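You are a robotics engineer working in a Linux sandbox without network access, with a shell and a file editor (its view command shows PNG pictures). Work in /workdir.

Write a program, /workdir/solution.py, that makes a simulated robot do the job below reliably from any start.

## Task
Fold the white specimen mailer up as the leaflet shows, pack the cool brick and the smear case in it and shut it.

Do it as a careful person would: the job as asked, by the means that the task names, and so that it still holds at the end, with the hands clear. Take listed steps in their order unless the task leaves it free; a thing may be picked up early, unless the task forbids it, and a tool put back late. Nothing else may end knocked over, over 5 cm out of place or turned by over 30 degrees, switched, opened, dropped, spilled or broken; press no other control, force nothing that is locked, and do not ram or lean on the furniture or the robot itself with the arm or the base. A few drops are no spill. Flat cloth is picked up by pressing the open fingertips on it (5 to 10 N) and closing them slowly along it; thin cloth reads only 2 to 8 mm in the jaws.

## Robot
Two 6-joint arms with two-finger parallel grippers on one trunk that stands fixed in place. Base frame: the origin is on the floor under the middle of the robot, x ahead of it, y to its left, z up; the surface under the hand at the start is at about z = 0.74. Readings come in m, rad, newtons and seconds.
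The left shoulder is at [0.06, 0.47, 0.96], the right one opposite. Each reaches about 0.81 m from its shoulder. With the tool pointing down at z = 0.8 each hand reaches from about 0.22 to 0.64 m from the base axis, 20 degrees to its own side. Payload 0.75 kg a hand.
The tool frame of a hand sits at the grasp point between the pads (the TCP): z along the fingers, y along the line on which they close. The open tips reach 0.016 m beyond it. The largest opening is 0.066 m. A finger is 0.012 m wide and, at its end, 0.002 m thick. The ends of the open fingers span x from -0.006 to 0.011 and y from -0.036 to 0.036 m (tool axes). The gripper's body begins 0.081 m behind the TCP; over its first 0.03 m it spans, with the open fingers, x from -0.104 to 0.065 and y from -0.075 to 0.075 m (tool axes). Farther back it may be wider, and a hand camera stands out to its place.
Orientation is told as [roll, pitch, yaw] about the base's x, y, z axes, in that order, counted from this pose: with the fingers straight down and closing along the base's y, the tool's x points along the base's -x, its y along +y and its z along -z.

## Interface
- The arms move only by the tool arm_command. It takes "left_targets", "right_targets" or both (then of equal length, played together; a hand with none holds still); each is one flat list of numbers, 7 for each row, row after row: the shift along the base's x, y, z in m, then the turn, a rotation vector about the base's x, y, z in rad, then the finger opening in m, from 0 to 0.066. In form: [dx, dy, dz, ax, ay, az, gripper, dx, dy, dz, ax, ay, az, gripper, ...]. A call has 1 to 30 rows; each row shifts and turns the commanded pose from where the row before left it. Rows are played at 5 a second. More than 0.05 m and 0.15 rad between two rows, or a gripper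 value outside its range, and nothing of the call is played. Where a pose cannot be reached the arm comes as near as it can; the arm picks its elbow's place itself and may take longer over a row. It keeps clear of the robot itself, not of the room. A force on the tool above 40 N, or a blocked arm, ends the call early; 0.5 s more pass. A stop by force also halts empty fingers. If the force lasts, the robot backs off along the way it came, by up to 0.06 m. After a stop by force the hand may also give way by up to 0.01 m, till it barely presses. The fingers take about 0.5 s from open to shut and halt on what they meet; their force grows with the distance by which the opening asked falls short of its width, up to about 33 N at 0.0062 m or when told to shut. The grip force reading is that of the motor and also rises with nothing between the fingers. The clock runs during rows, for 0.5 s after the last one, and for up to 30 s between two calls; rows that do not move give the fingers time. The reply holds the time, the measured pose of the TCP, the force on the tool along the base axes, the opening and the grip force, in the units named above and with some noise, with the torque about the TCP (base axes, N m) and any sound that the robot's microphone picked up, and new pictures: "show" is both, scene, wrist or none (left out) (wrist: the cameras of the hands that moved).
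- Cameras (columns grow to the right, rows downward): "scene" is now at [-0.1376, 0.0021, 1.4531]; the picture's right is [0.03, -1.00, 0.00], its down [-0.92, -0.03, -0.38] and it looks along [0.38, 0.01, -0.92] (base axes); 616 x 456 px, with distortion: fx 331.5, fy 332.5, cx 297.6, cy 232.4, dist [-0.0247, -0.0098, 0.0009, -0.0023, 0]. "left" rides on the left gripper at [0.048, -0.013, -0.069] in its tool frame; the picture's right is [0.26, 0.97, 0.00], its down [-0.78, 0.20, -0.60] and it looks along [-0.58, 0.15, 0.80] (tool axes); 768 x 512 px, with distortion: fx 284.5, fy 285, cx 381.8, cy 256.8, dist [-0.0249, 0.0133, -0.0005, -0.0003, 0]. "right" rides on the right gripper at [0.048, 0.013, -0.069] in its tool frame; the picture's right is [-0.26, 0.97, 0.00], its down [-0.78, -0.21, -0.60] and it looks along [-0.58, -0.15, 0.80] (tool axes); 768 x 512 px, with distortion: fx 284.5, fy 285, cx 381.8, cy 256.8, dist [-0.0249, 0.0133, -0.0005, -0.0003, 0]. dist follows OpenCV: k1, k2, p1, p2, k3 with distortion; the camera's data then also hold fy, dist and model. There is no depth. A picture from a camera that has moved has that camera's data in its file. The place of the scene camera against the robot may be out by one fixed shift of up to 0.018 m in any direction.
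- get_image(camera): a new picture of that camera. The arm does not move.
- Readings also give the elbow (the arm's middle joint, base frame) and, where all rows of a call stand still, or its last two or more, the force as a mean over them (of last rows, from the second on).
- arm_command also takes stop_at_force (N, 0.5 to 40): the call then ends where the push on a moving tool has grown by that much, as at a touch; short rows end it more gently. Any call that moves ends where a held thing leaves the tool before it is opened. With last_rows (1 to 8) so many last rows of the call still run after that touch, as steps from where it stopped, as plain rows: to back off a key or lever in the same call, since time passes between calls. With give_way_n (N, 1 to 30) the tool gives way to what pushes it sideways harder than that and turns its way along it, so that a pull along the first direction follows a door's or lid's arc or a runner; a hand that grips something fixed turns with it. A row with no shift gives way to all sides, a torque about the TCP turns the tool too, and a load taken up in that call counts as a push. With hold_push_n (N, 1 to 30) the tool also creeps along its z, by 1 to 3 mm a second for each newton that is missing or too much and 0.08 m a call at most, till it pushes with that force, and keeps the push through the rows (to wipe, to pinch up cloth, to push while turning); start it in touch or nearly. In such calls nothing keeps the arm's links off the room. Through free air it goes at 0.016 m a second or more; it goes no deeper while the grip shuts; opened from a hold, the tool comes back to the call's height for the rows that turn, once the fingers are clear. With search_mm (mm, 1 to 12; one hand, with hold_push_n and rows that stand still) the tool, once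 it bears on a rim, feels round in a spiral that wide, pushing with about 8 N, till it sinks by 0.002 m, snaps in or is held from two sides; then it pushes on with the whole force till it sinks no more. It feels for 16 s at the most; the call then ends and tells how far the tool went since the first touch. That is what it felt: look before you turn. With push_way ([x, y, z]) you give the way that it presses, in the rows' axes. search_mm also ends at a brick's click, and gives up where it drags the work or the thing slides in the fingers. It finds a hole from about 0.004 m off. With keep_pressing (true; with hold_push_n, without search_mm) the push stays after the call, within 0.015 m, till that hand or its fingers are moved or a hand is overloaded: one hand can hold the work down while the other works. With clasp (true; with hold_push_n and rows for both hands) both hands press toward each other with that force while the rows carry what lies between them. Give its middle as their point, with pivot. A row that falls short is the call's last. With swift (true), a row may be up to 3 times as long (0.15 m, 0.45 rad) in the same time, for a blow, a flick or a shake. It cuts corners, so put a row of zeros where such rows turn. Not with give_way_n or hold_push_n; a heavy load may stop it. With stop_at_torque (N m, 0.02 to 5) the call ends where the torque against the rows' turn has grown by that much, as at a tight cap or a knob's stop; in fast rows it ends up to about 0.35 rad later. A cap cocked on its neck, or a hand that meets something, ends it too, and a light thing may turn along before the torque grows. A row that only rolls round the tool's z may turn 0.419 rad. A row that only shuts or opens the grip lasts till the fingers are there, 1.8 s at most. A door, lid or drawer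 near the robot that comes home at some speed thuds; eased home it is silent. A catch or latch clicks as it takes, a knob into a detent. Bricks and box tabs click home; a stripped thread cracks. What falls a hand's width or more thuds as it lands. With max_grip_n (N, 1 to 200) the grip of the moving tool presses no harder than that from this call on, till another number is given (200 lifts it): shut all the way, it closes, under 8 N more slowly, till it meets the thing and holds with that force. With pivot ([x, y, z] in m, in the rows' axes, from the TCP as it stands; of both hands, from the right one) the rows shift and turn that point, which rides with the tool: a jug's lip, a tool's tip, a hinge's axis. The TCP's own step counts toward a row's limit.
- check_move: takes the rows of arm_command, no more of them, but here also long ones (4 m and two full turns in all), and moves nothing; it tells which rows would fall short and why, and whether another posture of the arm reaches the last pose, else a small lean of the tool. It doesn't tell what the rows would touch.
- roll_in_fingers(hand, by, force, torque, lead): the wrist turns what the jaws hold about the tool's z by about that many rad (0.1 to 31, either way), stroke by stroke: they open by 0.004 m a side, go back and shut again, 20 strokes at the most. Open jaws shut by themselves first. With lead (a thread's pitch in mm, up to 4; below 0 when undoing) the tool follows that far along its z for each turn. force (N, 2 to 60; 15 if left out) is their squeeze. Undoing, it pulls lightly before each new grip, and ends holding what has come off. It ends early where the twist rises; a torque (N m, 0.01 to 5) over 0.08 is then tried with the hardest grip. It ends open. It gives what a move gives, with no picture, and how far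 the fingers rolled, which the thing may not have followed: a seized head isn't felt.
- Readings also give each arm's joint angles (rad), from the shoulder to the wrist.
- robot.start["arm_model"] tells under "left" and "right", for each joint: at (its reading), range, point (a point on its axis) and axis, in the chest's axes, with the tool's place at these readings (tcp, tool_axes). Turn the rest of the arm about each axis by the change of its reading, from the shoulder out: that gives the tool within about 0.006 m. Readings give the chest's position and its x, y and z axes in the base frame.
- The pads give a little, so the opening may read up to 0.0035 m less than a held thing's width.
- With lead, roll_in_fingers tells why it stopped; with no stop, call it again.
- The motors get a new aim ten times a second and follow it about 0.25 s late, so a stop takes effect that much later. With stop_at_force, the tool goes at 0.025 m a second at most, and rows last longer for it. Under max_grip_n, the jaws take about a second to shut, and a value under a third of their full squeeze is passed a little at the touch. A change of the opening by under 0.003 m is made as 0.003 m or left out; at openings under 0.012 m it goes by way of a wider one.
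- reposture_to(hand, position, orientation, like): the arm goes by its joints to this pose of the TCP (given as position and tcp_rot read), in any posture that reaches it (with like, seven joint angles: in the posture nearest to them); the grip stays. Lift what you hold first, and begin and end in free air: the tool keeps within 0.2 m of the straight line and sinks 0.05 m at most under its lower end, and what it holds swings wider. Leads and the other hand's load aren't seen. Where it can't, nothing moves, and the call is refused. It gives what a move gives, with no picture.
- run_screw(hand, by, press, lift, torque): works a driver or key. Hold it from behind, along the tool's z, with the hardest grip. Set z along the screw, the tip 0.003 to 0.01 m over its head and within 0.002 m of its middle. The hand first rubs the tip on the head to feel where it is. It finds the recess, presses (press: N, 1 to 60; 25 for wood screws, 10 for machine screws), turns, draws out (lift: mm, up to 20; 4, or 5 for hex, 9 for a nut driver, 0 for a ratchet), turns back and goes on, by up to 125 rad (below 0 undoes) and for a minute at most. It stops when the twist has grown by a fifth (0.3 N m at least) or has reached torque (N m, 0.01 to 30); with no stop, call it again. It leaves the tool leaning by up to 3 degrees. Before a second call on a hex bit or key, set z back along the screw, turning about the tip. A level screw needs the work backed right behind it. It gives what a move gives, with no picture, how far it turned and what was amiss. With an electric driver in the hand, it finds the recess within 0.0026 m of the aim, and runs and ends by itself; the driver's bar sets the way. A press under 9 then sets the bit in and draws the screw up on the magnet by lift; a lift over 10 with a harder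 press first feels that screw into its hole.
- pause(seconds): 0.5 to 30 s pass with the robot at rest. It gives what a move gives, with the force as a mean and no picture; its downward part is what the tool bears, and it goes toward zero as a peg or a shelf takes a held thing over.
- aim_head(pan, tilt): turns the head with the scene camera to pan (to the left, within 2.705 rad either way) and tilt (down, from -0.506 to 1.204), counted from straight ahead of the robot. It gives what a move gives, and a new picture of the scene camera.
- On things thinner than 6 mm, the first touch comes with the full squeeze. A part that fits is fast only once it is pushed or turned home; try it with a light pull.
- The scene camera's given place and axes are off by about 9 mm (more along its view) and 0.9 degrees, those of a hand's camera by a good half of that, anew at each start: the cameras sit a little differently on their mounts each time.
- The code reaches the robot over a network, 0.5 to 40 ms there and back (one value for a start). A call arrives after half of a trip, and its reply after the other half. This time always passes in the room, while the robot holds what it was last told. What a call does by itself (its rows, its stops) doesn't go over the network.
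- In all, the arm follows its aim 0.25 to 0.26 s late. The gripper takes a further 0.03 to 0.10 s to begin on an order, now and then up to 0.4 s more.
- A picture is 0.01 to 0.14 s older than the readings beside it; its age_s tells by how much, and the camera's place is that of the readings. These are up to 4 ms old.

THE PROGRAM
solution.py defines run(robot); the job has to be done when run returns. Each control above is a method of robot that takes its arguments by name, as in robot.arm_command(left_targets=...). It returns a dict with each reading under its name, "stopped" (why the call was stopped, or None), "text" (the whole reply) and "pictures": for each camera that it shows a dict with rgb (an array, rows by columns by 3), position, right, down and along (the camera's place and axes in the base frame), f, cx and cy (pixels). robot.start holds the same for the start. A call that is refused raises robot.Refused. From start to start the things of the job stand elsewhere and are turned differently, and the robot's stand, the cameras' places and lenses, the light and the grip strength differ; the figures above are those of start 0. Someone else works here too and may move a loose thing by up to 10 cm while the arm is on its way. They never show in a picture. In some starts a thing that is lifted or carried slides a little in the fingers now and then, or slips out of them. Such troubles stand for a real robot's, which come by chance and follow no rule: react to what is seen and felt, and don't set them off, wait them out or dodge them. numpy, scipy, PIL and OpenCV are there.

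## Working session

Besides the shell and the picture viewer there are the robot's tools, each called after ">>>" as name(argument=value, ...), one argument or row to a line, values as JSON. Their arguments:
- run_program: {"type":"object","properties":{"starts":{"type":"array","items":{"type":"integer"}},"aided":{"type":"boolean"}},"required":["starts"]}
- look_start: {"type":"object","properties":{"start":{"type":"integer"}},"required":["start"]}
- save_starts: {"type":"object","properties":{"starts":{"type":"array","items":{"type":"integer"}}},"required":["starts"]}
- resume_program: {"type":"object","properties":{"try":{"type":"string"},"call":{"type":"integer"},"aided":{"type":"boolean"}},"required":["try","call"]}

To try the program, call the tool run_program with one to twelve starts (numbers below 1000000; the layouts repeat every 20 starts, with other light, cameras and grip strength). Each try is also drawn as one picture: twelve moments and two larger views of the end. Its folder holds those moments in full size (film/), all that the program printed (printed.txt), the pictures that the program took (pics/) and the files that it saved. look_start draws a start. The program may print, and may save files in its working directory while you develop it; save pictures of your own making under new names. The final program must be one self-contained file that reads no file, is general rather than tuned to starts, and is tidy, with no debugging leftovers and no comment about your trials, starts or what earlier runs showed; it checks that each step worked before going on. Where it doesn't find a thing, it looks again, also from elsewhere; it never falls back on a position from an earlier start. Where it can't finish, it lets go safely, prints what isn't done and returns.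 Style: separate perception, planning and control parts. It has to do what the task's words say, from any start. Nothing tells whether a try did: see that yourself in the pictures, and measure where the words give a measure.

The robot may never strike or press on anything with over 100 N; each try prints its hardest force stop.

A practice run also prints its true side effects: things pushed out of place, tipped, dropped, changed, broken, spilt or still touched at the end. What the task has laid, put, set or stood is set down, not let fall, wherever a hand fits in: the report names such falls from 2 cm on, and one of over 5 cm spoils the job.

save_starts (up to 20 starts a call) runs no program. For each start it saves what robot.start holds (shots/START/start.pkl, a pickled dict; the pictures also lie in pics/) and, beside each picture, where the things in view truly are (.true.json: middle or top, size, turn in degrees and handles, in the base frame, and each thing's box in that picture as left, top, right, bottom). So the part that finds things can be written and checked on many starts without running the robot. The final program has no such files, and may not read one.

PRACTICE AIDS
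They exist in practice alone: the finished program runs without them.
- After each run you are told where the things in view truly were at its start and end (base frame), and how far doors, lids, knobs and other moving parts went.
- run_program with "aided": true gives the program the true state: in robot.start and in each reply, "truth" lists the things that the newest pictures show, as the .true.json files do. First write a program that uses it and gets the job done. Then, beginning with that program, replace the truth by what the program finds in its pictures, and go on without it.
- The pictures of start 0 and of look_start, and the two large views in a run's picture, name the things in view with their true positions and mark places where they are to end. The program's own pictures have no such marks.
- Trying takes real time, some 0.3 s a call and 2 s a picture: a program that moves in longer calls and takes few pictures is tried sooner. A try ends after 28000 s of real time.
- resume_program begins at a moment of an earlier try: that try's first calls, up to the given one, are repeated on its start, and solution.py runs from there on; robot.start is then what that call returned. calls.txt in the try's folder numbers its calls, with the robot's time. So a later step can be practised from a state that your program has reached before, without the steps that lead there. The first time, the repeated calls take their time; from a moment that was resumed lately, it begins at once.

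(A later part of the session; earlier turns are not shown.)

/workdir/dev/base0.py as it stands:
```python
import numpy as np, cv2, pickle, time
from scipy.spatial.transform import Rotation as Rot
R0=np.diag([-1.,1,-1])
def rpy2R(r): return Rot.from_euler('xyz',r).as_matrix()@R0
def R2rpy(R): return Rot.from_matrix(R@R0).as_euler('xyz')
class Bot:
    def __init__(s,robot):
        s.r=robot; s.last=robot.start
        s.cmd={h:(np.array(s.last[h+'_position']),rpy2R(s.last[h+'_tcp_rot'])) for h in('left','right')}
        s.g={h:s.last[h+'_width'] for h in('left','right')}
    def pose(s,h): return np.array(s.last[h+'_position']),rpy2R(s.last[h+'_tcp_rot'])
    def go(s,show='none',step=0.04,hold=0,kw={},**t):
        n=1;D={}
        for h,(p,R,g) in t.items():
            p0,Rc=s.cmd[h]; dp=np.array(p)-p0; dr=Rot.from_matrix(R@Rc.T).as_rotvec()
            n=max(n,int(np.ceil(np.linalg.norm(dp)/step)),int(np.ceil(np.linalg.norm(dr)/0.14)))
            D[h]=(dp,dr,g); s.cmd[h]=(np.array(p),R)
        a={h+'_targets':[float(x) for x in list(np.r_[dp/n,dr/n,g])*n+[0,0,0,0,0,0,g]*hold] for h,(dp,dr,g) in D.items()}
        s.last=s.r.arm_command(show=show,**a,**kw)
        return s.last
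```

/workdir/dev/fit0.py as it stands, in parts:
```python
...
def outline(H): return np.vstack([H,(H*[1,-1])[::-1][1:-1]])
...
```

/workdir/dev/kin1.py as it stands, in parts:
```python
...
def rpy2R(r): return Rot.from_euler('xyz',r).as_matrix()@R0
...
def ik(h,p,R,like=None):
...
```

```bash
mkdir -p /workdir/src && cd /workdir/src && cat > a_geometry.py <<'E'
"""Folds the specimen mailer, packs the cool brick and the smear case, and shuts the lid."""
import cv2
import numpy as np
from scipy.optimize import least_squares
from scipy.spatial.transform import Rotation

# ======================================================================================
# Geometry: frames, the arms, the hands and the mailer
# ======================================================================================

MM = 0.001
HANDS = ("left", "right")
SIDE = {"left": 1, "right": -1}
OTHER = {"left": "right", "right": "left"}
TABLE_Z = 0.74
OPEN = 0.066


class Unfinished(Exception):
    """A step of the job could not be done."""


def rot_x(a):
    c, s = np.cos(a), np.sin(a)
    return np.array([[1.0, 0, 0], [0, c, -s], [0, s, c]])


def rot_y(a):
    c, s = np.cos(a), np.sin(a)
    return np.array([[c, 0, s], [0, 1.0, 0], [-s, 0, c]])


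def rot_z(a):
    c, s = np.cos(a), np.sin(a)
    return np.array([[c, -s, 0], [s, c, 0], [0, 0, 1.0]])


def rot_vec(v):
    return cv2.Rodrigues(np.asarray(v, float))[0]


def vec_rot(matrix):
    return Rotation.from_matrix(matrix).as_rotvec()


def unit(v):
    v = np.asarray(v, float)
    return v / np.linalg.norm(v)


def wrap(angle):
    return (angle + np.pi) % (2 * np.pi) - np.pi


class Pose:
    """A rigid placement: rotation matrix R and position p."""

    def __init__(self, p=(0, 0, 0), R=None):
        self.p = np.array(p, float)
        self.R = np.eye(3) if R is None else np.array(R, float)

    def __matmul__(self, other):
        if isinstance(other, Pose):
            return Pose(self.p + self.R @ other.p, self.R @ other.R)
        return np.asarray(other, float) @ self.R.T + self.p

    def inverse(self):
        return Pose(-self.R.T @ self.p, self.R.T)

    def shifted(self, by):
        return Pose(self.p + by, self.R)

    def toward(self, other, share):
        turn = vec_rot(other.R @ self.R.T)
        return Pose(self.p + share * (other.p - self.p), rot_vec(share * turn) @ self.R)

    def gap(self, other):
        """Distance and angle to another pose."""
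        return np.linalg.norm(other.p - self.p), np.linalg.norm(vec_rot(other.R @ self.R.T))


def nudge(six):
    """The small pose change given by a rotation vector and a shift."""
    return Pose(six[3:6], rot_vec(six[:3]))


def table_pose(x, y, yaw, z=TABLE_Z):
    return Pose((x, y, z), rot_z(yaw))


def yaw_of(pose):
    return np.arctan2(pose.R[1, 0], pose.R[0, 0])


# ---- the arms ----

FINGERS_DOWN = np.diag([-1.0, 1.0, -1.0])
UPPER_ARM, FOREARM, WRIST_TO_TCP = np.array([0.05955, 0, 0.3]), 0.3, 0.2
JOINT_RANGE = np.array([[-3.054, 3.054], [-1.815, 1.221], [0.035, 3.106],
                        [-3.054, 3.054], [-1.832, 2.199], [-3.054, 3.054]])


def shoulder(hand):
    return np.array([0.06, 0.47 * SIDE[hand], 0.96])


def arm_chain(hand, q):
    """Tool pose, and a point on each joint's axis with that axis, at joint angles q."""
    s = -SIDE[hand]
    waist = rot_z(s * q[0])
    upper = waist @ rot_y(q[1])
    fore = upper @ rot_y(q[2])
    rolled = fore @ rot_z(s * q[3])
    tool = rolled @ rot_y(q[4]) @ rot_z(s * q[5])
    root = shoulder(hand)
    elbow = root + upper @ UPPER_ARM
    wrist = elbow + FOREARM * fore[:, 2]
    points = np.array([root, root, elbow, wrist, wrist, wrist])
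    axes = np.array([(0, 0, s), waist[:, 1], waist[:, 1], s * fore[:, 2], rolled[:, 1], s * tool[:, 2]])
    return Pose(wrist + WRIST_TO_TCP * tool[:, 2], tool), points, axes


def forward(hand, q):
    return arm_chain(hand, q)[0]


def inverse(hand, pose, like=None):
    """Elbow-up joint angles for a tool pose, with the wrist posture nearest to `like`; None if too far."""
    s = -SIDE[hand]
    wrist = pose.p - WRIST_TO_TCP * pose.R[:, 2] - shoulder(hand)
    upper, bend = np.linalg.norm(UPPER_ARM), np.arctan2(UPPER_ARM[0], UPPER_ARM[2])
    cosine = (wrist @ wrist - upper ** 2 - FOREARM ** 2) / (2 * upper * FOREARM)
    if abs(cosine) > 1:
        return None
    heading, elbow = np.arctan2(wrist[1], wrist[0]), np.arccos(cosine)
    lift = (np.arctan2(np.hypot(wrist[0], wrist[1]), wrist[2]) - bend
            - np.arctan2(FOREARM * np.sin(elbow), upper + FOREARM * cosine))
    rest = (rot_z(heading) @ rot_y(lift + elbow + bend)).T @ pose.R
    roll, pitch = np.arctan2(rest[1, 2], rest[0, 2]), np.arccos(np.clip(rest[2, 2], -1, 1))
    spin = np.arctan2(rest[2, 1], -rest[2, 0])
    plain = np.array([s * heading, lift, elbow + bend, s * roll, pitch, s * spin])
    if like is None:
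        return plain
    flipped = np.r_[plain[:3], wrap(plain[3] + np.pi), -pitch, wrap(plain[5] + np.pi)]
    return min(plain, flipped, key=lambda q: np.abs(q - like).sum())


def weight_torques(hand, q):
    """Rough torque of the arm's own weight about each joint."""
    tool, points, axes = arm_chain(hand, q)
    lumps = ((0.8, (points[1] + points[2]) / 2, 1), (0.9, (points[2] + points[4]) / 2, 2),
             (0.9, (points[4] + tool.p) / 2, 5))
    torques = np.zeros(6)
    for mass, centre, last in lumps:
        arm = centre - points[:last + 1]
        torques[:last + 1] += 9.8 * mass * (arm[:, 0] * axes[:last + 1, 1] - arm[:, 1] * axes[:last + 1, 0])
    return torques


def jacobian(hand, q):
    """Speed of the TCP (three rows) and turn of the tool (three rows) for each joint."""
    tool, points, axes = arm_chain(hand, q)
    return np.vstack([np.cross(axes, tool.p - points).T, axes.T])


# ---- the mailer: u runs from the front wall to the lid, v to the left, w up ----

CARD = 2.8 * MM
BASE_U, BASE_V = 56.5 * MM, 98.2 * MM
EAR_V, TOP_V, INNER_V, INNER_END = 94.8 * MM, 156.4 * MM, 163.1 * MM, 220.4 * MM
LID_U, TUCK_U, TUCK_END, WING_V = 114.4 * MM, 224.4 * MM, 276.9 * MM, 87.2 * MM


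class Panel:
    """One flat piece of the blank: its outline (mm), and the crease that joins it to its parent."""

    def __init__(self, parent, pivot, axis, outline):
        self.parent = parent
        self.pivot = np.array([pivot[0], pivot[1], CARD / 2])
        self.axis = np.array([axis[0], axis[1], 0.0])
        points = np.array(outline, float) * MM
        ahead = np.roll(points, -1, 0)
        anticlockwise = (points[:, 0] * ahead[:, 1] - points[:, 1] * ahead[:, 0]).sum() > 0
        self.outline = points if anticlockwise else points[::-1]


def blank_panels():
    def both_sides(half):
        return half + [(u, -v) for u, v in half[::-1]]

    def both_ends(half):
        return half + [(-u, v) for u, v in half[::-1]]

    ear = [(59.5, 94.8), (59.5, 144.3), (63.5, 148.2), (96.7, 148.2), (110.8, 123.1), (112.6, 94.8)]
    wing = [(117.2, 87.2), (118.8, 96), (122.6, 104), (129, 112), (137.8, 120), (149.6, 128.4),
            (163.7, 136.6), (200.9, 136.6), (218.4, 87.2)]
    panels = {
        "base": Panel(None, (0, 0), (1, 0), both_sides([(-56.5, 98.2), (56.5, 98.2)])),
        "front": Panel("base", (-BASE_U, 0), (0, 1), both_sides(
            [(-104.2, 3), (-107.5, 8.3), (-114.7, 11), (-114.7, 96.3), (-56.5, 96.3)])),
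        "back": Panel("base", (BASE_U, 0), (0, -1), both_sides([(56.5, 96.3), (114.4, 96.3)])),
        "lid": Panel("back", (LID_U, 0), (0, -1), both_sides([(114.4, 88.3), (224.4, 88.3)])),
        "tuck": Panel("lid", (TUCK_U, 0), (0, -1), both_sides(
            [(224.4, 82.7), (255, 82.7), (263.5, 81), (270.5, 76.3), (275.2, 69.3), (276.9, 61)])),
    }
    for side, s in SIDE.items():
        def add(name, parent, v, outline):
            panels[f"{side} {name}"] = Panel(parent, (0, s * v), (s, 0), [(a, s * b) for a, b in outline])

        add("front ear", "front", EAR_V, [(-u, v) for u, v in ear])
        add("back ear", "back", EAR_V, ear)
        add("wing", "lid", WING_V, wing)
        add("outer", "base", BASE_V, both_ends([(58, 98.2), (58, 156.4)]))
        add("top", f"{side} outer", TOP_V, both_ends([(54, 156.4), (54, 163.1)]))
        add("inner", f"{side} top", INNER_V, both_ends([(54, 163.1), (50.8, 220.4)]))
    return panels


PANELS = blank_panels()
CREASES = [name for name in PANELS if name != "base"]


def panel_poses(angles):
    """Where each panel is in the mailer's frame, for crease angles in rad (flat where not given)."""
    poses = {"base": Pose()}
    for name in CREASES:
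        panel = PANELS[name]
        turn = rot_vec(panel.axis * angles.get(name, 0.0))
        poses[name] = poses[panel.parent] @ Pose(panel.pivot - turn @ panel.pivot, turn)
    return poses
E
cat > b_perception.py <<'E'


# ======================================================================================
# Perception
# ======================================================================================

class View:
    """One picture with its lens, and the pose of its camera as read and as now believed."""

    def __init__(self, camera, picture, joints=None, tool=None):
        self.camera, self.joints = camera, joints
        self.focal = np.array([picture["f"], picture.get("fy", picture["f"])], float)
        self.centre = np.array([picture["cx"], picture["cy"]], float)
        self.dist = np.array(picture.get("dist", np.zeros(5)), float)
        axes = np.array([picture["right"], picture["down"], picture["along"]], float).T
        self.read = Pose(picture["position"], Rotation.from_matrix(axes).as_matrix())
        self.mount = None if tool is None else tool.inverse() @ self.read
        self.pose = self.read
        self.raw = np.asarray(picture["rgb"])

    @property
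    def rgb(self):
        return cv2.GaussianBlur(self.raw.astype(np.float32), (0, 0), 0.7)

    def project(self, points, pose=None):
        pose = pose or self.pose
        local = (points - pose.p) @ pose.R
        depth = np.maximum(local[..., 2], 1e-3)
        x, y = local[..., 0] / depth, local[..., 1] / depth
        k1, k2, p1, p2, k3 = self.dist
        r2 = np.minimum(x * x + y * y, 3.0)
        radial = 1 + r2 * (k1 + r2 * (k2 + r2 * k3))
        bent = np.stack([x * radial + 2 * p1 * x * y + p2 * (r2 + 2 * x * x),
                         y * radial + p1 * (r2 + 2 * y * y) + 2 * p2 * x * y], -1)
        return bent * self.focal + self.centre

    def rays(self, pixels):
        lens = np.array([[self.focal[0], 0, self.centre[0]], [0, self.focal[1], self.centre[1]], [0, 0, 1]])
        flat = cv2.undistortPoints(np.asarray(pixels, float).reshape(-1, 1, 2), lens, self.dist)[:, 0]
        return np.c_[flat, np.ones(len(flat))] @ self.pose.R.T

    def on_level(self, pixels, z):
        rays = self.rays(pixels)
        return self.pose.p + rays * ((z - self.pose.p[2]) / rays[:, 2])[:, None]

    def top_view(self, frame, us, vs, height):
        """The picture as laid on a plane of `frame`; rows run along u, columns along v."""
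        u, v = np.meshgrid(us, vs, indexing="ij")
        return sample(self.rgb, self.project(frame @ np.stack([u, v, np.full_like(u, height)], -1)))


def sample(image, pixels):
    grid = np.clip(pixels, -50, 5000).astype(np.float32)
    return cv2.remap(image, grid[..., 0], grid[..., 1], cv2.INTER_LINEAR, borderMode=cv2.BORDER_CONSTANT)


def warmth(rgb):
    """Red against blue: about 0 on card, clearly negative on the table, whatever the shade."""
    return np.log((rgb[..., 0] + 6) / (rgb[..., 2] + 6))


def card_or_table(rgb):
    """+1 where a top view shows card, -1 where it shows the table, 0 elsewhere."""
    grey, warm = rgb.mean(-1), warmth(rgb)
    lit = grey > 0.42 * np.percentile(grey, 97)
    if lit.sum() < 50:
        return np.zeros(grey.shape, np.float32)
    cold, white = np.percentile(warm[lit], 15), np.median(warm[rgb[..., 0] >= np.percentile(rgb[..., 0], 96)])
    split = (cold + white) / 2
    return (lit * np.where(warm > split, 1.0 * (warm < white + 0.2), -1.0)).astype(np.float32)


def match_blank(view, frame, reach, turns, scales=(1.0,)):
    """Best match of the flat blank's shape near `frame`: (score, shift u, shift v, turn, scale)."""
    cell, half = 4 * MM, 0.32
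    grid = np.arange(-half - reach, half + reach, cell)
    seen = card_or_table(view.top_view(frame, grid, grid, CARD))
    size = int(2 * half / cell)
    best = (-np.inf,)
    for scale in scales:
        for turn in turns:
            shape = np.zeros((size, size), np.uint8)
            for panel in PANELS.values():
                corners = (panel.outline @ rot_z(turn)[:2, :2].T * scale + half) / cell
                cv2.fillPoly(shape, [np.round(corners[:, ::-1] * 16).astype(np.int32)], 1, shift=4)
            template = 2 * shape.astype(np.float32) - cv2.dilate(shape, np.ones((11, 11), np.uint8))
            _, top, _, (column, row) = cv2.minMaxLoc(cv2.matchTemplate(seen, template, cv2.TM_CCORR))
            score = top / np.abs(template).sum() * scale
            if score > best[0]:
                best = (score, row * cell - reach, column * cell - reach, turn, scale)
    return best


def rim_samples(step=4 * MM):
    """Points along the free rim of each panel in the flat blank, with the outward direction."""
    samples = {}
    for name, panel in PANELS.items():
        found = []
        for a, b in zip(panel.outline, np.roll(panel.outline, -1, 0)):
            length = np.linalg.norm(b - a)
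            if length < 9 * MM:
                continue
            count = max(1, int((length - 3 * MM) / step))
            along = (b - a) / length
            for distance in 1.5 * MM + (np.arange(count) + 0.5) / count * (length - 3 * MM):
                found.append(np.r_[a + distance * along, along[1], -along[0]])
        samples[name] = np.array(found).reshape(-1, 4)
    return samples


def inside_polygon(outline, points):
    a, b = outline[None], np.roll(outline, -1, 0)[None]
    x, y = points[:, :1], points[:, 1:2]
    straddles = (a[..., 1] > y) != (b[..., 1] > y)
    crossing = a[..., 0] + (y - a[..., 1]) * (b[..., 0] - a[..., 0]) / (b[..., 1] - a[..., 1] + 1e-12)
    return (straddles & (x < crossing)).sum(1) % 2 == 1


def flat_rim():
    """The flat blank's outer rim: points on its upper face, and outward directions."""
    rim = np.vstack(list(rim_samples().values()))
    covered = np.zeros(len(rim), bool)
    for panel in PANELS.values():
        covered |= inside_polygon(panel.outline, rim[:, :2] + 6 * MM * rim[:, 2:])
    rim = rim[~covered]
    return np.c_[rim[:, :2], np.full(len(rim), CARD)], np.c_[rim[:, 2:], np.zeros(len(rim))]


FLAT_RIM, FLAT_OUTWARD = flat_rim()


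def image_normals(view, points, along, outward, pose=None):
    """Pixels of edge points and the edge's outward unit normal in the picture."""
    pixels = view.project(points, pose)
    tangent = view.project(points + MM * along, pose) - pixels
    normals = tangent[:, ::-1] * (1, -1) / (np.linalg.norm(tangent, axis=1, keepdims=True) + 1e-9)
    sense = np.sign(((view.project(points + MM * outward, pose) - pixels) * normals).sum(1))
    return pixels, normals * sense[:, None]


def strongest_step(strength, allowed, offsets, radius):
    """For each row of a profile, the offset of its best allowed peak, and that peak's height."""
    rows = np.arange(len(strength))
    peaks = np.zeros(strength.shape, bool)
    peaks[:, 1:-1] = (strength[:, 1:-1] >= strength[:, :-2]) & (strength[:, 1:-1] >= strength[:, 2:])
    score = strength * (peaks & allowed) * np.exp(-0.5 * (offsets / radius) ** 2)
    k = np.clip(score.argmax(1), 1, len(offsets) - 2)
    a, b, c = strength[rows, k - 1], strength[rows, k], strength[rows, k + 1]
    fine = np.clip(0.5 * (a - c) / np.minimum(a - 2 * b + c, -1e-3), -1, 1)
    return offsets[k] + fine * (offsets[1] - offsets[0]), b * (score[rows, k] > 0)


def card_edges(rgb, pixels, normals, radius):
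    """Finds the step from card to table along each normal: the pixels, and which were found."""
    offsets = np.arange(-radius - 5, radius + 5.01, 0.5)
    profile = sample(rgb, pixels[:, None] + offsets[None, :, None] * normals[:, None])
    inner, outer = profile[:, 4:-16], profile[:, 20:]
    strength = profile[:, 9:-11, 0] - profile[:, 11:-9, 0]
    allowed = ((warmth(inner) - warmth(outer) > 0.2) & (inner[..., 0] > 1.25 * outer[..., 0])
               & (outer[..., 2] > 0.42 * inner[..., 2]))
    offset, height = strongest_step(strength, allowed, offsets[10:-10], radius)
    return pixels + offset[:, None] * normals, height > 5


class Sighting:
    """The flat blank's rim as found in one view, and the camera's pose against the blank."""

    def __init__(self, view, blank):
        self.view = view
        _, du, dv, turn, scale = match_blank(view, blank, 0.12, np.radians(np.arange(-9, 9.1, 3)), (0.93, 1.0, 1.07))
        relative = (blank @ table_pose(du, dv, turn, 0)).inverse() @ view.pose
        self.camera = Pose(relative.p / scale, relative.R)
        rgb, along = view.rgb, np.cross((0, 0, 1), FLAT_OUTWARD)
        for radius in (20, 12, 8, 5, 3, 3):
            pixels, normals = image_normals(view, FLAT_RIM, along, FLAT_OUTWARD, self.camera)
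            found, ok = card_edges(rgb, pixels, normals, radius)
            self.points, self.pixels, self.normals = FLAT_RIM[ok], found[ok], normals[ok]
            fit = least_squares(
                lambda x: np.r_[self.misfit(self.camera @ nudge(x)), radius * x[:3], 10 * radius * x[3:]],
                np.zeros(6), loss="cauchy", f_scale=max(0.4, radius / 6), x_scale=0.01, max_nfev=15)
            self.camera = self.camera @ nudge(fit.x)
        self.support = int((np.abs(self.misfit(self.camera)) < 0.7).sum())
        self.good = self.support > 90 and self.support > 0.75 * len(self.points)

    def misfit(self, camera):
        return ((self.view.project(self.points, camera) - self.pixels) * self.normals).sum(1)


class Calibration:
    """What the readings miss: each arm's joint offsets, and how each camera sits on its mount."""

    SPREAD = np.r_[[0.03, 0.02, 0.02, 0.06, 0.06, 0.06], [0.007] * 3, [0.004] * 3]

    def __init__(self):
        self.arms = {hand: np.zeros(12) for hand in HANDS}
        self.scene = np.zeros(6)

    def offsets(self, hand):
        return self.arms[hand][:6]

    def camera_pose(self, view, values=None):
        if view.camera == "scene":
            return view.read @ nudge(self.scene if values is None else values)
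        values = self.arms[view.camera] if values is None else values
        return forward(view.camera, view.joints + values[:6]) @ view.mount @ nudge(values[6:])

    def solve(self, sightings, blank):
        """Fits all of it to sightings of the blank lying still; returns the blank's pose."""
        def unpack(x):
            values = {"left": x[:12], "right": x[12:24], "scene": x[24:30]}
            return values, blank @ table_pose(x[30], x[31], x[32], x[33])

        def errors(x):
            values, pose = unpack(x)
            parts = []
            for i, sighting in enumerate(sightings):
                view = sighting.view
                camera = self.camera_pose(view, values[view.camera]) @ nudge(x[34 + 6 * i:40 + 6 * i])
                parts.append(sighting.misfit(pose.inverse() @ camera) / 0.6)
            misfit = np.concatenate(parts)
            return np.r_[misfit / np.sqrt(np.sqrt(1 + misfit ** 2)), x / spread]

        spread = np.r_[self.SPREAD, self.SPREAD, [0.015] * 3, [0.012] * 3, 0.05, 0.05, 0.1, 0.002,
                       ([0.0012] * 3 + [0.0003] * 3) * len(sightings)]
        fit = least_squares(errors, np.zeros(len(spread)), x_scale=spread, max_nfev=25)
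        values, pose = unpack(fit.x)
        self.arms, self.scene = {hand: values[hand] for hand in HANDS}, values["scene"]
        self.strain = np.abs(fit.x[34:] / spread[34:]).reshape(-1, 6).max(1)
        return pose
E
cd /workdir; cat > dev/lib.py <<'E'
import glob,pickle,json
for _f in sorted(glob.glob('/workdir/src/[a-y]_*.py')): exec(compile(open(_f).read(),_f,'exec'))
np.set_printoptions(precision=2,suppress=True,linewidth=200)
def mkview(cam,r,pic=None):
    pic=pic or r['pictures'][cam]
    if cam=='scene': return View(cam,pic)
    tool=Pose(r[cam+'_position'],Rotation.from_euler('xyz',r[cam+'_tcp_rot']).as_matrix()@FINGERS_DOWN)
    qm=np.array(r[cam+'_joint angles'])[[0,1,3,4,5,6]]; q=inverse(cam,tool,qm)
    if q is None or abs(q-qm).max()>0.01: q=qm
    return View(cam,pic,q,tool)
E
cat > /tmp/t.py <<'E'
exec(open('/workdir/dev/lib.py').read())
import time
for run in ('003_start18','003_start12'):
    log=pickle.load(open(f'runs/{run}/log.pkl','rb'))
    t=time.time()
    v=mkview('scene',log[0]); f=table_pose(0.35,0,0); m=match_blank(v,f,0.3,np.radians(np.arange(-60,61,4))); print(m,time.time()-t)
    blank=f@table_pose(m[1],m[2],m[3],0)
    S=[Sighting(v,blank)]
    for r in log[1:]:
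        for h in r['pictures']:
            if r[h+'_width']>0.06: S.append(Sighting(mkview(h,r),blank))
    print([(s.support,len(s.points)) for s in S],time.time()-t)
    for sub in (S,S[:1]+S[1::2],S[:1]+S[2::2]):
        C=Calibration(); b=C.solve([s for s in sub if s.good],blank); print(b.p*1000,np.degrees(yaw_of(b)),time.time()-t,C.strain)
        for h in HANDS: print(h,np.degrees(C.arms[h][:9]),C.arms[h][9:]*1000)
        print(np.degrees(C.scene[:3]),C.scene[3:]*1000)
E
python3 /tmp/t.py
```

```text
(np.float32(0.9320975), -0.011999999999999955, 0.016000000000000014, np.float64(-0.06981317007977318), 1.0) 0.08224058151245117
[(298, 298), (251, 259), (252, 261), (220, 222), (201, 203), (228, 235), (229, 231), (198, 207), (259, 270), (233, 234), (148, 151), (168, 178), (205, 215), (255, 259), (208, 219), (203, 212), (223, 232), (205, 211), (243, 245), (233, 240), (204, 223), (256, 277), (239, 243), (169, 172), (152, 160), (196, 207), (268, 273)] 1.7527806758880615
[351.83  13.04 739.25] -5.594444516816276 11.83866024017334 [ 0.06  1.04  0.8   0.53  0.53  0.64  0.46  0.44  0.4   0.58  0.8   0.98  0.96  0.36 14.04  3.01  1.5   0.92  1.3   1.53  0.89  1.95  1.3   3.24  1.15  3.55  4.24]
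left [ 1.7   0.94 -0.85 -5.6   0.98  2.53 -0.07 -0.   -0.04] [ 0.66 -0.11  0.34]
right [-1.23 -0.07  0.06  2.47  1.44 -0.   -0.24 -0.04  0.02] [-4.66  1.99 -1.24]
[0.43 0.63 0.34] [-8.12 -6.16  5.89]
[350.64  14.7  739.38] -5.511265608505396 14.541508197784424 [0.06 0.61 0.55 0.78 0.64 0.63 0.85 0.47 2.08 1.46 0.48 1.19 1.28 1.72]
left [ 1.73  0.43 -0.42 -5.58  1.02  2.59 -0.12 -0.04 -0.08] [ 0.83 -1.63  1.38]
right [-1.04 -0.   -0.03  2.49  1.43  0.1  -0.23 -0.04  0.02] [-4.29  2.1  -1.22]
[0.43 0.6  0.27] [-8.98 -5.08  5.31]
[354.79  10.41 737.46] -5.708950231320245 17.454697370529175 [ 0.06  1.59  0.71  1.12  0.59  0.85  1.16 10.49  2.16  2.39  1.11  2.    1.52  6.47]
left [ 1.55  1.82 -1.79 -5.64  1.12  2.32  0.    0.01 -0.04] [0.44 0.39 0.15]
right [-1.66 -0.05  0.14  2.42  1.4  -0.31 -0.26 -0.03  0.02] [-5.32  1.08 -0.33]
[0.43 0.68 0.45] [-6.7  -8.29  8.68]
(np.float32(0.9006449), -0.02799999999999997, -0.019999999999999962, np.float64(0.06981317007977318), 1.0) 0.08456730842590332
[(252, 252), (248, 257), (246, 255), (225, 233), (224, 230), (253, 255), (251, 255), (205, 220), (236, 248), (242, 246), (159, 161), (163, 171), (180, 191), (273, 276), (265, 273), (250, 259), (236, 241), (231, 239), (259, 264), (263, 268), (229, 251), (252, 262), (241, 248), (163, 164), (154, 161), (162, 175), (274, 278)] 1.6641128063201904
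[337.     3.13 741.28] 2.2755848555247655 13.555893182754517 [0.08 0.83 2.69 0.79 1.33 0.9  0.73 0.87 1.04 0.91 1.06 1.04 1.15 0.85 1.47 2.49 1.63 1.48 0.76 0.41 0.47 0.54 0.6  0.82 1.12 0.63 0.98]
left [-0.25 -0.1  -0.03  0.72 -0.21  0.33 -0.5  -0.06 -0.03] [-1.75 -2.89 -0.87]
right [-0.09 -0.2  -0.05 -0.03  0.14  1.64 -0.15  0.4   0.4 ] [-5.16 -2.69 -4.17]
[ 0.38 -0.86  0.53] [ -1.54 -11.78  13.51]
[336.93   2.81 741.52] 2.1827129070967604 16.58562707901001 [0.07 0.64 0.52 0.76 1.27 1.11 0.67 0.85 1.62 1.04 0.89 0.64 1.08 0.77]
left [-0.21 -0.01 -0.07  0.72 -0.25  0.28 -0.5  -0.04 -0.01] [-1.78 -2.4  -1.41]
right [-0.11 -0.29  0.02 -0.02  0.14  1.71 -0.15  0.39  0.38] [-5.12 -2.68 -4.06]
[ 0.38 -0.81  0.6 ] [ -1.82 -11.98  13.36]
[337.15   3.35 740.77] 2.386738721023197 19.979715585708618 [0.09 2.45 0.8  1.18 0.87 0.98 1.01 2.06 1.52 0.31 0.72 0.58 1.04 0.61]
left [-0.3  -0.16  0.04  0.71 -0.24  0.39 -0.49 -0.08 -0.05] [-1.74 -3.17 -0.39]
right [-0.1  -0.16 -0.08 -0.03  0.11  1.55 -0.15  0.43  0.41] [-5.35 -2.94 -3.97]
[ 0.37 -0.93  0.44] [ -1.03 -11.4   13.87]
```

```bash
cd /workdir; cat dev/base0.py > solution.py; cat >> solution.py <<'E'
import sys; sys.path.insert(0,'/workdir/dev')
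from kin1 import *
def run(robot):
    b=Bot(robot)
    log=[]
    rng=np.random.default_rng(1)
    park={'left':([0.35,0.35,0.95],rpy2R([0,0,0]),0.066),'right':([0.35,-0.35,0.95],rpy2R([0,0,0]),0.066)}
    b.go(**park)
    for h in park:
        b.last=robot.reposture_to(hand=h,position=park[h][0],orientation=[0,0,0]); print(b.last['text'])
    log.append((dict(b.cmd),b.last,0))
    for k in range(14):
        T={}
        for h,s in (('left',1),('right',-1)):
            while 1:
                p=np.array([rng.uniform(0.33,0.48),s*rng.uniform(0.12,0.25),rng.uniform(0.83,0.88)]);R=rpy2R([-s*rng.uniform(0,0.6),rng.uniform(-0.4,0.3),s*rng.uniform(-1,0.5)])
                q=ik(h,p,R)
                if q is not None and q[2]>0.8 and q[4]>0.5: break
            T[h]=(p,R,0.066)
        b.go(**T); log.append((dict(b.cmd),b.last,0.04))
        for j in range(3):
          d={h:rng.normal(0,1,3) for h in T}; d={h:x/np.linalg.norm(x) for h,x in d.items()}
          step=[0.002,0.005,0.015][(j+k)%3]
          for i,L in enumerate((0.015,0.015,-0.015,-0.015)):
            T={h:(T[h][0]+d[h]*L,T[h][1],0.066) for h in T}
            b.go(**T,step=step); log.append((dict(b.cmd),b.last,step))
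    print([i for i,l in enumerate(log) if 'short' in l[1]['text']])
    pickle.dump(log,open('log.pkl','wb'))
E
```

```text
(no output)
```

>>> run_program(
  starts=[12,1,2],
  aided=true,
)

```text
start 12: the program ran to its end; ended at 268 s after 185 calls; force stops 0; side effects: none; picture: runs/005_start12/film.png
truly, at the start (base frame, m): white specimen mailer middle [0.336, 0.004, 0.741], turned -88.0 degrees; cool brick middle [0.305, 0.377, 0.748], turned -115.0 degrees; white specimen mailer inside top [0.34, 0.004, 0.743], turned -88.0 degrees; smear case middle [0.434, -0.285, 0.748], turned 118.0 degrees; white specimen mailer left inner wall middle [0.328, 0.195, 0.741], turned to 0.0 degrees (shut 90.0, open 0.0); white specimen mailer left wall top middle [0.329, 0.164, 0.741], turned to 0.0 degrees (shut 90.0, open 0.0); white specimen mailer left outer wall middle [0.331, 0.131, 0.741], turned to -0.0 degrees (shut 90.0, open 0.0); white specimen mailer left back ear middle [0.415, 0.127, 0.741], turned to 0.0 degrees (shut 90.0, open 0.0); white specimen mailer left front ear middle [0.247, 0.12, 0.741], turned to -0.0 degrees (shut 90.0, open 0.0); white specimen mailer left lid wing middle [0.502, 0.119, 0.741], turned to 0.0 degrees (shut 90.0, open 0.0); white specimen mailer right front ear middle [0.257, -0.119, 0.741], turned to -0.0 degrees (shut 90.0, open 0.0); white specimen mailer back wall middle [0.421, 0.007, 0.741], turned to -0.0 degrees (shut 90.0, open 0.0); white specimen mailer right outer wall middle [0.341, -0.123, 0.741], turned to -0.0 degrees (shut 90.0, open 0.0); white specimen mailer front wall middle [0.251, 0.0, 0.741], turned to 0.0 degrees (shut 90.0, open 0.0); white specimen mailer right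 wall top middle [0.342, -0.156, 0.741], turned to 0.0 degrees (shut 90.0, open 0.0); white specimen mailer right inner wall middle [0.344, -0.188, 0.741], turned to 0.0 degrees (shut 90.0, open 0.0)
truly, at the end (base frame, m): white specimen mailer middle [0.336, 0.004, 0.741], turned -88.0 degrees; cool brick middle [0.305, 0.377, 0.748], turned -115.0 degrees; white specimen mailer inside top [0.34, 0.004, 0.743], turned -88.0 degrees; smear case middle [0.434, -0.285, 0.748], turned 118.0 degrees; white specimen mailer right wall top middle [0.342, -0.156, 0.741], turned to 0.0 degrees (shut 90.0, open 0.0); white specimen mailer right inner wall middle [0.344, -0.188, 0.741], turned to 0.0 degrees (shut 90.0, open 0.0); white specimen mailer right outer wall middle [0.341, -0.123, 0.741], turned to -0.0 degrees (shut 90.0, open 0.0); white specimen mailer right back ear middle [0.425, -0.112, 0.741], turned to 0.0 degrees (shut 90.0, open 0.0); white specimen mailer left inner wall middle [0.328, 0.195, 0.741], turned to 0.0 degrees (shut 90.0, open 0.0); white specimen mailer right front ear middle [0.257, -0.119, 0.741], turned to -0.0 degrees (shut 90.0, open 0.0); white specimen mailer left wall top middle [0.329, 0.164, 0.741], turned to 0.0 degrees (shut 90.0, open 0.0); white specimen mailer left outer wall middle [0.331, 0.131, 0.741], turned to -0.0 degrees (shut 90.0, open 0.0); white specimen mailer left back ear middle [0.415, 0.127, 0.741], turned to 0.0 degrees (shut 90.0, open 0.0); white specimen mailer right lid wing middle [0.511, -0.097, 0.741], turned to 0.0 degrees (shut 90.0, open 0.0); white specimen mailer back wall middle [0.421, 0.007, 0.741], turned to -0.0 degrees (shut 90.0, open 0.0); white specimen mailer left front ear middle [0.247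, 0.12, 0.741], turned to -0.0 degrees (shut 90.0, open 0.0)
truly, parts that move: white specimen mailer left inner wall turns from 90 (shut) to 0 (open) degrees: 0 at the start, 0 to 0 on the way, 0 at the end; white specimen mailer left wall top turns from 90 (shut) to 0 (open) degrees: 0 at the start, 0 to 0 on the way, 0 at the end; white specimen mailer left outer wall turns from 90 (shut) to 0 (open) degrees: -0 at the start, -0 to -0 on the way, -0 at the end; white specimen mailer left back ear turns from 90 (shut) to 0 (open) degrees: 0 at the start, 0 to 0 on the way, 0 at the end; white specimen mailer left front ear turns from 90 (shut) to 0 (open) degrees: -0 at the start, -0 to -0 on the way, -0 at the end; white specimen mailer left lid wing turns from 90 (shut) to 0 (open) degrees: 0 at the start, 0 to 0 on the way, 0 at the end; white specimen mailer right front ear turns from 90 (shut) to 0 (open) degrees: -0 at the start, -0 to -0 on the way, -0 at the end; white specimen mailer back wall turns from 90 (shut) to 0 (open) degrees: -0 at the start, -0 to -0 on the way, -0 at the end
time_s: 2.9
left_position: [0.3491, 0.3505, 0.9489]
left_tcp_rot: [0.0, 0.003, 0.0]
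left_contact_force: [1.5, -0.6, 1.8]
left_torque: [0.01, 0.1, 0.0]
left_width: 0.0659
left_grip_force: 0.0
left_joint angles: [0.391, -0.077, 0.0, 2.04, 0.002, 1.182, 0.389]
left_elbow: [0.094, 0.456, 1.2641]
right_position: [0.3491, -0.3533, 0.951]
right_tcp_rot: [0.007, 0.016, 0.002]
right_contact_force: [3.4, 0.6, 0.1]
right_torque: [-0.07, 0.09, -0.01]
right_width: 0.0659
right_grip_force: 0.0
right_joint angles: [0.375, -0.077, 0.0, 2.035, 0.012, 1.197, 0.37]
right_elbow: [0.0939, -0.457, 1.264]
chest position: [-0.0001, 0.0001, 0.9599]
chest axes: [[1.0, 0.0, 0.0], [0.0, 1.0, 0.0], [0.0, 0.0, 1.0]]
head pan, tilt: [0.274, 0.836]
time_s: 3.7
left_position: [0.349, 0.3508, 0.9472]
left_tcp_rot: [0.003, 0.009, 0.0]
left_contact_force: [-1.4, 1.0, -0.1]
left_torque: [-0.05, -0.15, -0.04]
left_width: 0.0659
left_grip_force: 0.0
left_joint angles: [0.391, -0.072, 0.0, 2.04, 0.002, 1.182, 0.389]
left_elbow: [0.0949, 0.4548, 1.263]
right_position: [0.3489, -0.3504, 0.9488]
right_tcp_rot: [0.0, 0.007, 0.0]
right_contact_force: [-0.4, -0.5, 1.4]
right_torque: [0.0, 0.09, 0.02]
right_width: 0.0659
right_grip_force: 0.1
right_joint angles: [0.391, -0.075, 0.0, 2.04, 0.003, 1.183, 0.389]
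right_elbow: [0.094, -0.456, 1.2638]
chest position: [-0.0001, 0.0001, 0.9599]
chest axes: [[1.0, 0.0, 0.0], [0.0, 1.0, 0.0], [0.0, 0.0, 1.0]]
head pan, tilt: [0.274, 0.836]
[]

start 1: the program ran to its end; ended at 266 s after 185 calls; force stops 0; side effects: none; picture: runs/005_start1/film.png
truly, at the start (base frame, m): white specimen mailer middle [0.3, 0.05, 0.741], turned -122.0 degrees; cool brick middle [0.315, 0.365, 0.748], turned -10.0 degrees; white specimen mailer inside top [0.304, 0.048, 0.743], turned -122.0 degrees; smear case middle [0.269, -0.205, 0.748], turned 66.0 degrees; white specimen mailer left inner wall middle [0.403, 0.212, 0.741], turned to 0.0 degrees (shut 90.0, open 0.0); white specimen mailer left wall top middle [0.386, 0.185, 0.741], turned to 0.0 degrees (shut 90.0, open 0.0); white specimen mailer left outer wall middle [0.369, 0.158, 0.741], turned to -0.0 degrees (shut 90.0, open 0.0); white specimen mailer left front ear middle [0.293, 0.196, 0.741], turned to -0.0 degrees (shut 90.0, open 0.0); white specimen mailer left back ear middle [0.436, 0.106, 0.741], turned to 0.0 degrees (shut 90.0, open 0.0); white specimen mailer right back ear middle [0.307, -0.096, 0.741], turned to 0.0 degrees (shut 90.0, open 0.0); white specimen mailer right outer wall middle [0.232, -0.058, 0.741], turned to -0.0 degrees (shut 90.0, open 0.0); white specimen mailer right wall top middle [0.215, -0.085, 0.741], turned to 0.0 degrees (shut 90.0, open 0.0); white specimen mailer back wall middle [0.373, 0.004, 0.741], turned to -0.0 degrees (shut 90.0, open 0.0); white specimen mailer right inner wall middle [0.198, -0.112, 0.741], turned to 0.0 degrees (shut 90.0, open 0.0); white specimen mailer right lid wing middle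 [0.386, -0.133, 0.741], turned to 0.0 degrees (shut 90.0, open 0.0); white specimen mailer front wall middle [0.228, 0.096, 0.741], turned to 0.0 degrees (shut 90.0, open 0.0)
truly, at the end (base frame, m): white specimen mailer middle [0.3, 0.05, 0.741], turned -122.0 degrees; cool brick middle [0.315, 0.365, 0.748], turned -10.0 degrees; white specimen mailer inside top [0.304, 0.048, 0.743], turned -122.0 degrees; smear case middle [0.269, -0.205, 0.748], turned 66.0 degrees; white specimen mailer right lid wing middle [0.386, -0.133, 0.741], turned to 0.0 degrees (shut 90.0, open 0.0); white specimen mailer right back ear middle [0.307, -0.096, 0.741], turned to 0.0 degrees (shut 90.0, open 0.0); white specimen mailer left inner wall middle [0.403, 0.212, 0.741], turned to 0.0 degrees (shut 90.0, open 0.0); white specimen mailer left wall top middle [0.386, 0.185, 0.741], turned to 0.0 degrees (shut 90.0, open 0.0); white specimen mailer left outer wall middle [0.369, 0.158, 0.741], turned to -0.0 degrees (shut 90.0, open 0.0); white specimen mailer left front ear middle [0.293, 0.196, 0.741], turned to -0.0 degrees (shut 90.0, open 0.0); white specimen mailer lid middle [0.443, -0.041, 0.741], turned to -0.0 degrees (shut 90.0, open 0.0); white specimen mailer right wall top middle [0.215, -0.085, 0.741], turned to 0.0 degrees (shut 90.0, open 0.0); white specimen mailer right outer wall middle [0.232, -0.058, 0.741], turned to -0.0 degrees (shut 90.0, open 0.0); white specimen mailer right inner wall middle [0.198, -0.112, 0.741], turned to 0.0 degrees (shut 90.0, open 0.0); white specimen mailer left back ear middle [0.436, 0.106, 0.741], turned to 0.0 degrees (shut 90.0, open 0.0); white specimen mailer tuck flap middle [0.511, -0.084, 0.741], turned to -0.0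 degrees (shut 90.0, open 0.0)
truly, parts that move: white specimen mailer left inner wall turns from 90 (shut) to 0 (open) degrees: 0 at the start, 0 to 0 on the way, 0 at the end; white specimen mailer left wall top turns from 90 (shut) to 0 (open) degrees: 0 at the start, 0 to 0 on the way, 0 at the end; white specimen mailer left outer wall turns from 90 (shut) to 0 (open) degrees: -0 at the start, -0 to -0 on the way, -0 at the end; white specimen mailer left front ear turns from 90 (shut) to 0 (open) degrees: -0 at the start, -0 to -0 on the way, -0 at the end; white specimen mailer left back ear turns from 90 (shut) to 0 (open) degrees: 0 at the start, 0 to 0 on the way, 0 at the end; white specimen mailer right back ear turns from 90 (shut) to 0 (open) degrees: 0 at the start, 0 to 0 on the way, 0 at the end; white specimen mailer right outer wall turns from 90 (shut) to 0 (open) degrees: -0 at the start, -0 to -0 on the way, -0 at the end; white specimen mailer right wall top turns from 90 (shut) to 0 (open) degrees: 0 at the start, 0 to 0 on the way, 0 at the end
time_s: 3.1
left_position: [0.3488, 0.3497, 0.9462]
left_tcp_rot: [0.005, 0.01, -0.005]
left_contact_force: [1.9, -1.2, 1.0]
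left_torque: [0.01, 0.1, -0.03]
left_width: 0.066
left_grip_force: 0.0
left_joint angles: [0.396, -0.068, 0.0, 2.04, -0.002, 1.182, 0.391]
left_elbow: [0.096, 0.4551, 1.263]
right_position: [0.3494, -0.3513, 0.9536]
right_tcp_rot: [0.009, 0.012, 0.005]
right_contact_force: [3.3, 0.8, -0.1]
right_torque: [-0.11, 0.09, 0.01]
right_width: 0.066
right_grip_force: 0.0
right_joint angles: [0.38, -0.079, 0.0, 2.026, 0.014, 1.203, 0.37]
right_elbow: [0.0931, -0.457, 1.264]
chest position: [-0.0, 0.0, 0.9599]
chest axes: [[1.0, 0.0, 0.0], [0.0, 1.0, 0.0], [0.0, 0.0, 1.0]]
head pan, tilt: [0.344, 1.115]
time_s: 3.8
left_position: [0.3486, 0.3499, 0.946]
left_tcp_rot: [0.007, 0.012, -0.006]
left_contact_force: [1.7, -1.2, 0.5]
left_torque: [0.08, 0.11, -0.03]
left_width: 0.066
left_grip_force: 0.1
left_joint angles: [0.396, -0.068, 0.0, 2.04, -0.002, 1.182, 0.389]
left_elbow: [0.096, 0.4551, 1.263]
right_position: [0.349, -0.351, 0.9489]
right_tcp_rot: [0.004, 0.009, -0.005]
right_contact_force: [0.9, -0.1, 1.8]
right_torque: [0.06, 0.09, 0.02]
right_width: 0.066
right_grip_force: 0.1
right_joint angles: [0.387, -0.075, 0.0, 2.039, 0.007, 1.185, 0.389]
right_elbow: [0.094, -0.4562, 1.2642]
chest position: [-0.0, 0.0, 0.9599]
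chest axes: [[1.0, 0.0, 0.0], [0.0, 1.0, 0.0], [0.0, 0.0, 1.0]]
head pan, tilt: [0.344, 1.115]
[]

start 2: the program ran to its end; ended at 265 s after 185 calls; force stops 0; side effects: none; picture: runs/005_start2/film.png
truly, at the start (base frame, m): white specimen mailer middle [0.336, -0.038, 0.741], turned -115.0 degrees; cool brick middle [0.499, 0.292, 0.748], turned -20.0 degrees; white specimen mailer inside top [0.339, -0.04, 0.743], turned -115.0 degrees; smear case middle [0.372, -0.388, 0.748], turned -65.0 degrees; white specimen mailer right back ear middle [0.361, -0.183, 0.741], turned to 0.0 degrees (shut 90.0, open 0.0); white specimen mailer right lid wing middle [0.444, -0.209, 0.741], turned to 0.0 degrees (shut 90.0, open 0.0); white specimen mailer right wall top middle [0.268, -0.183, 0.741], turned to 0.0 degrees (shut 90.0, open 0.0); white specimen mailer right outer wall middle [0.282, -0.154, 0.741], turned to -0.0 degrees (shut 90.0, open 0.0); white specimen mailer right inner wall middle [0.255, -0.212, 0.741], turned to 0.0 degrees (shut 90.0, open 0.0); white specimen mailer back wall middle [0.413, -0.075, 0.741], turned to -0.0 degrees (shut 90.0, open 0.0); white specimen mailer lid middle [0.489, -0.11, 0.741], turned to -0.0 degrees (shut 90.0, open 0.0); white specimen mailer right front ear middle [0.209, -0.112, 0.741], turned to -0.0 degrees (shut 90.0, open 0.0); white specimen mailer left front ear middle [0.31, 0.106, 0.741], turned to -0.0 degrees (shut 90.0, open 0.0); white specimen mailer tuck flap middle [0.562, -0.144, 0.741], turned to -0.0 degrees (shut 90.0, open 0.0); white specimen mailer front wall middle [0.258, -0.002, 0.741], turned to 0.0 degrees (shut 90.0, open 0.0); white specimen mailer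 left outer wall middle [0.389, 0.077, 0.741], turned to -0.0 degrees (shut 90.0, open 0.0)
truly, at the end (base frame, m): white specimen mailer middle [0.336, -0.038, 0.741], turned -115.0 degrees; cool brick middle [0.499, 0.292, 0.748], turned -20.0 degrees; white specimen mailer inside top [0.339, -0.04, 0.743], turned -115.0 degrees; smear case middle [0.372, -0.388, 0.748], turned -65.0 degrees; white specimen mailer right back ear middle [0.361, -0.183, 0.741], turned to 0.0 degrees (shut 90.0, open 0.0); white specimen mailer right outer wall middle [0.282, -0.154, 0.741], turned to -0.0 degrees (shut 90.0, open 0.0); white specimen mailer right lid wing middle [0.444, -0.209, 0.741], turned to 0.0 degrees (shut 90.0, open 0.0); white specimen mailer right wall top middle [0.268, -0.183, 0.741], turned to 0.0 degrees (shut 90.0, open 0.0); white specimen mailer right inner wall middle [0.255, -0.212, 0.741], turned to 0.0 degrees (shut 90.0, open 0.0); white specimen mailer back wall middle [0.413, -0.075, 0.741], turned to -0.0 degrees (shut 90.0, open 0.0); white specimen mailer lid middle [0.489, -0.11, 0.741], turned to -0.0 degrees (shut 90.0, open 0.0); white specimen mailer left inner wall middle [0.417, 0.135, 0.741], turned to 0.0 degrees (shut 90.0, open 0.0); white specimen mailer right front ear middle [0.209, -0.112, 0.741], turned to -0.0 degrees (shut 90.0, open 0.0); white specimen mailer left wall top middle [0.403, 0.106, 0.741], turned to 0.0 degrees (shut 90.0, open 0.0); white specimen mailer left front ear middle [0.31, 0.106, 0.741], turned to -0.0 degrees (shut 90.0, open 0.0); white specimen mailer left outer wall middle [0.389, 0.077, 0.741], turned to -0.0 degrees (shut 90.0, open 0.0)
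truly, parts that move: white specimen mailer right back ear turns from 90 (shut) to 0 (open) degrees: 0 at the start, 0 to 0 on the way, 0 at the end; white specimen mailer right lid wing turns from 90 (shut) to 0 (open) degrees: 0 at the start, 0 to 0 on the way, 0 at the end; white specimen mailer right wall top turns from 90 (shut) to 0 (open) degrees: 0 at the start, 0 to 0 on the way, 0 at the end; white specimen mailer right outer wall turns from 90 (shut) to 0 (open) degrees: -0 at the start, -0 to -0 on the way, -0 at the end; white specimen mailer right inner wall turns from 90 (shut) to 0 (open) degrees: 0 at the start, 0 to 0 on the way, 0 at the end; white specimen mailer back wall turns from 90 (shut) to 0 (open) degrees: -0 at the start, -0 to -0 on the way, -0 at the end; white specimen mailer lid turns from 90 (shut) to 0 (open) degrees: -0 at the start, -0 to -0 on the way, -0 at the end; white specimen mailer right front ear turns from 90 (shut) to 0 (open) degrees: -0 at the start, -0 to -0 on the way, -0 at the end
time_s: 2.7
left_position: [0.3494, 0.3498, 0.9495]
left_tcp_rot: [-0.003, 0.007, -0.002]
left_contact_force: [0.9, -0.2, 2.6]
left_torque: [0.03, 0.12, 0.0]
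left_width: 0.066
left_grip_force: 0.1
left_joint angles: [0.389, -0.075, 0.0, 2.037, 0.007, 1.185, 0.384]
left_elbow: [0.094, 0.4559, 1.2641]
right_position: [0.3488, -0.3493, 0.95]
right_tcp_rot: [0.004, 0.012, -0.002]
right_contact_force: [4.0, 1.9, 0.5]
right_torque: [-0.12, 0.13, 0.0]
right_width: 0.066
right_grip_force: 0.1
right_joint angles: [0.391, -0.073, 0.0, 2.033, 0.009, 1.192, 0.387]
right_elbow: [0.095, -0.456, 1.2639]
chest position: [0.0, -0.0001, 0.96]
chest axes: [[1.0, 0.0, 0.0], [0.0, 1.0, 0.0], [0.0, 0.0, 1.0]]
head pan, tilt: [-0.044, 1.129]
time_s: 3.4
left_position: [0.3494, 0.3498, 0.9494]
left_tcp_rot: [-0.003, 0.007, -0.002]
left_contact_force: [-0.2, -0.7, 1.3]
left_torque: [-0.02, 0.15, 0.02]
left_width: 0.066
left_grip_force: 0.0
left_joint angles: [0.389, -0.073, 0.0, 2.037, 0.007, 1.185, 0.384]
left_elbow: [0.094, 0.4559, 1.2641]
right_position: [0.3488, -0.3501, 0.9483]
right_tcp_rot: [0.0, 0.009, 0.0]
right_contact_force: [0.4, -0.2, 0.7]
right_torque: [0.04, 0.1, -0.02]
right_width: 0.066
right_grip_force: 0.1
right_joint angles: [0.391, -0.073, 0.0, 2.04, 0.005, 1.183, 0.389]
right_elbow: [0.095, -0.456, 1.2639]
chest position: [0.0, -0.0001, 0.96]
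chest axes: [[1.0, 0.0, 0.0], [0.0, 1.0, 0.0], [0.0, 0.0, 1.0]]
head pan, tilt: [-0.044, 1.129]
[]
```

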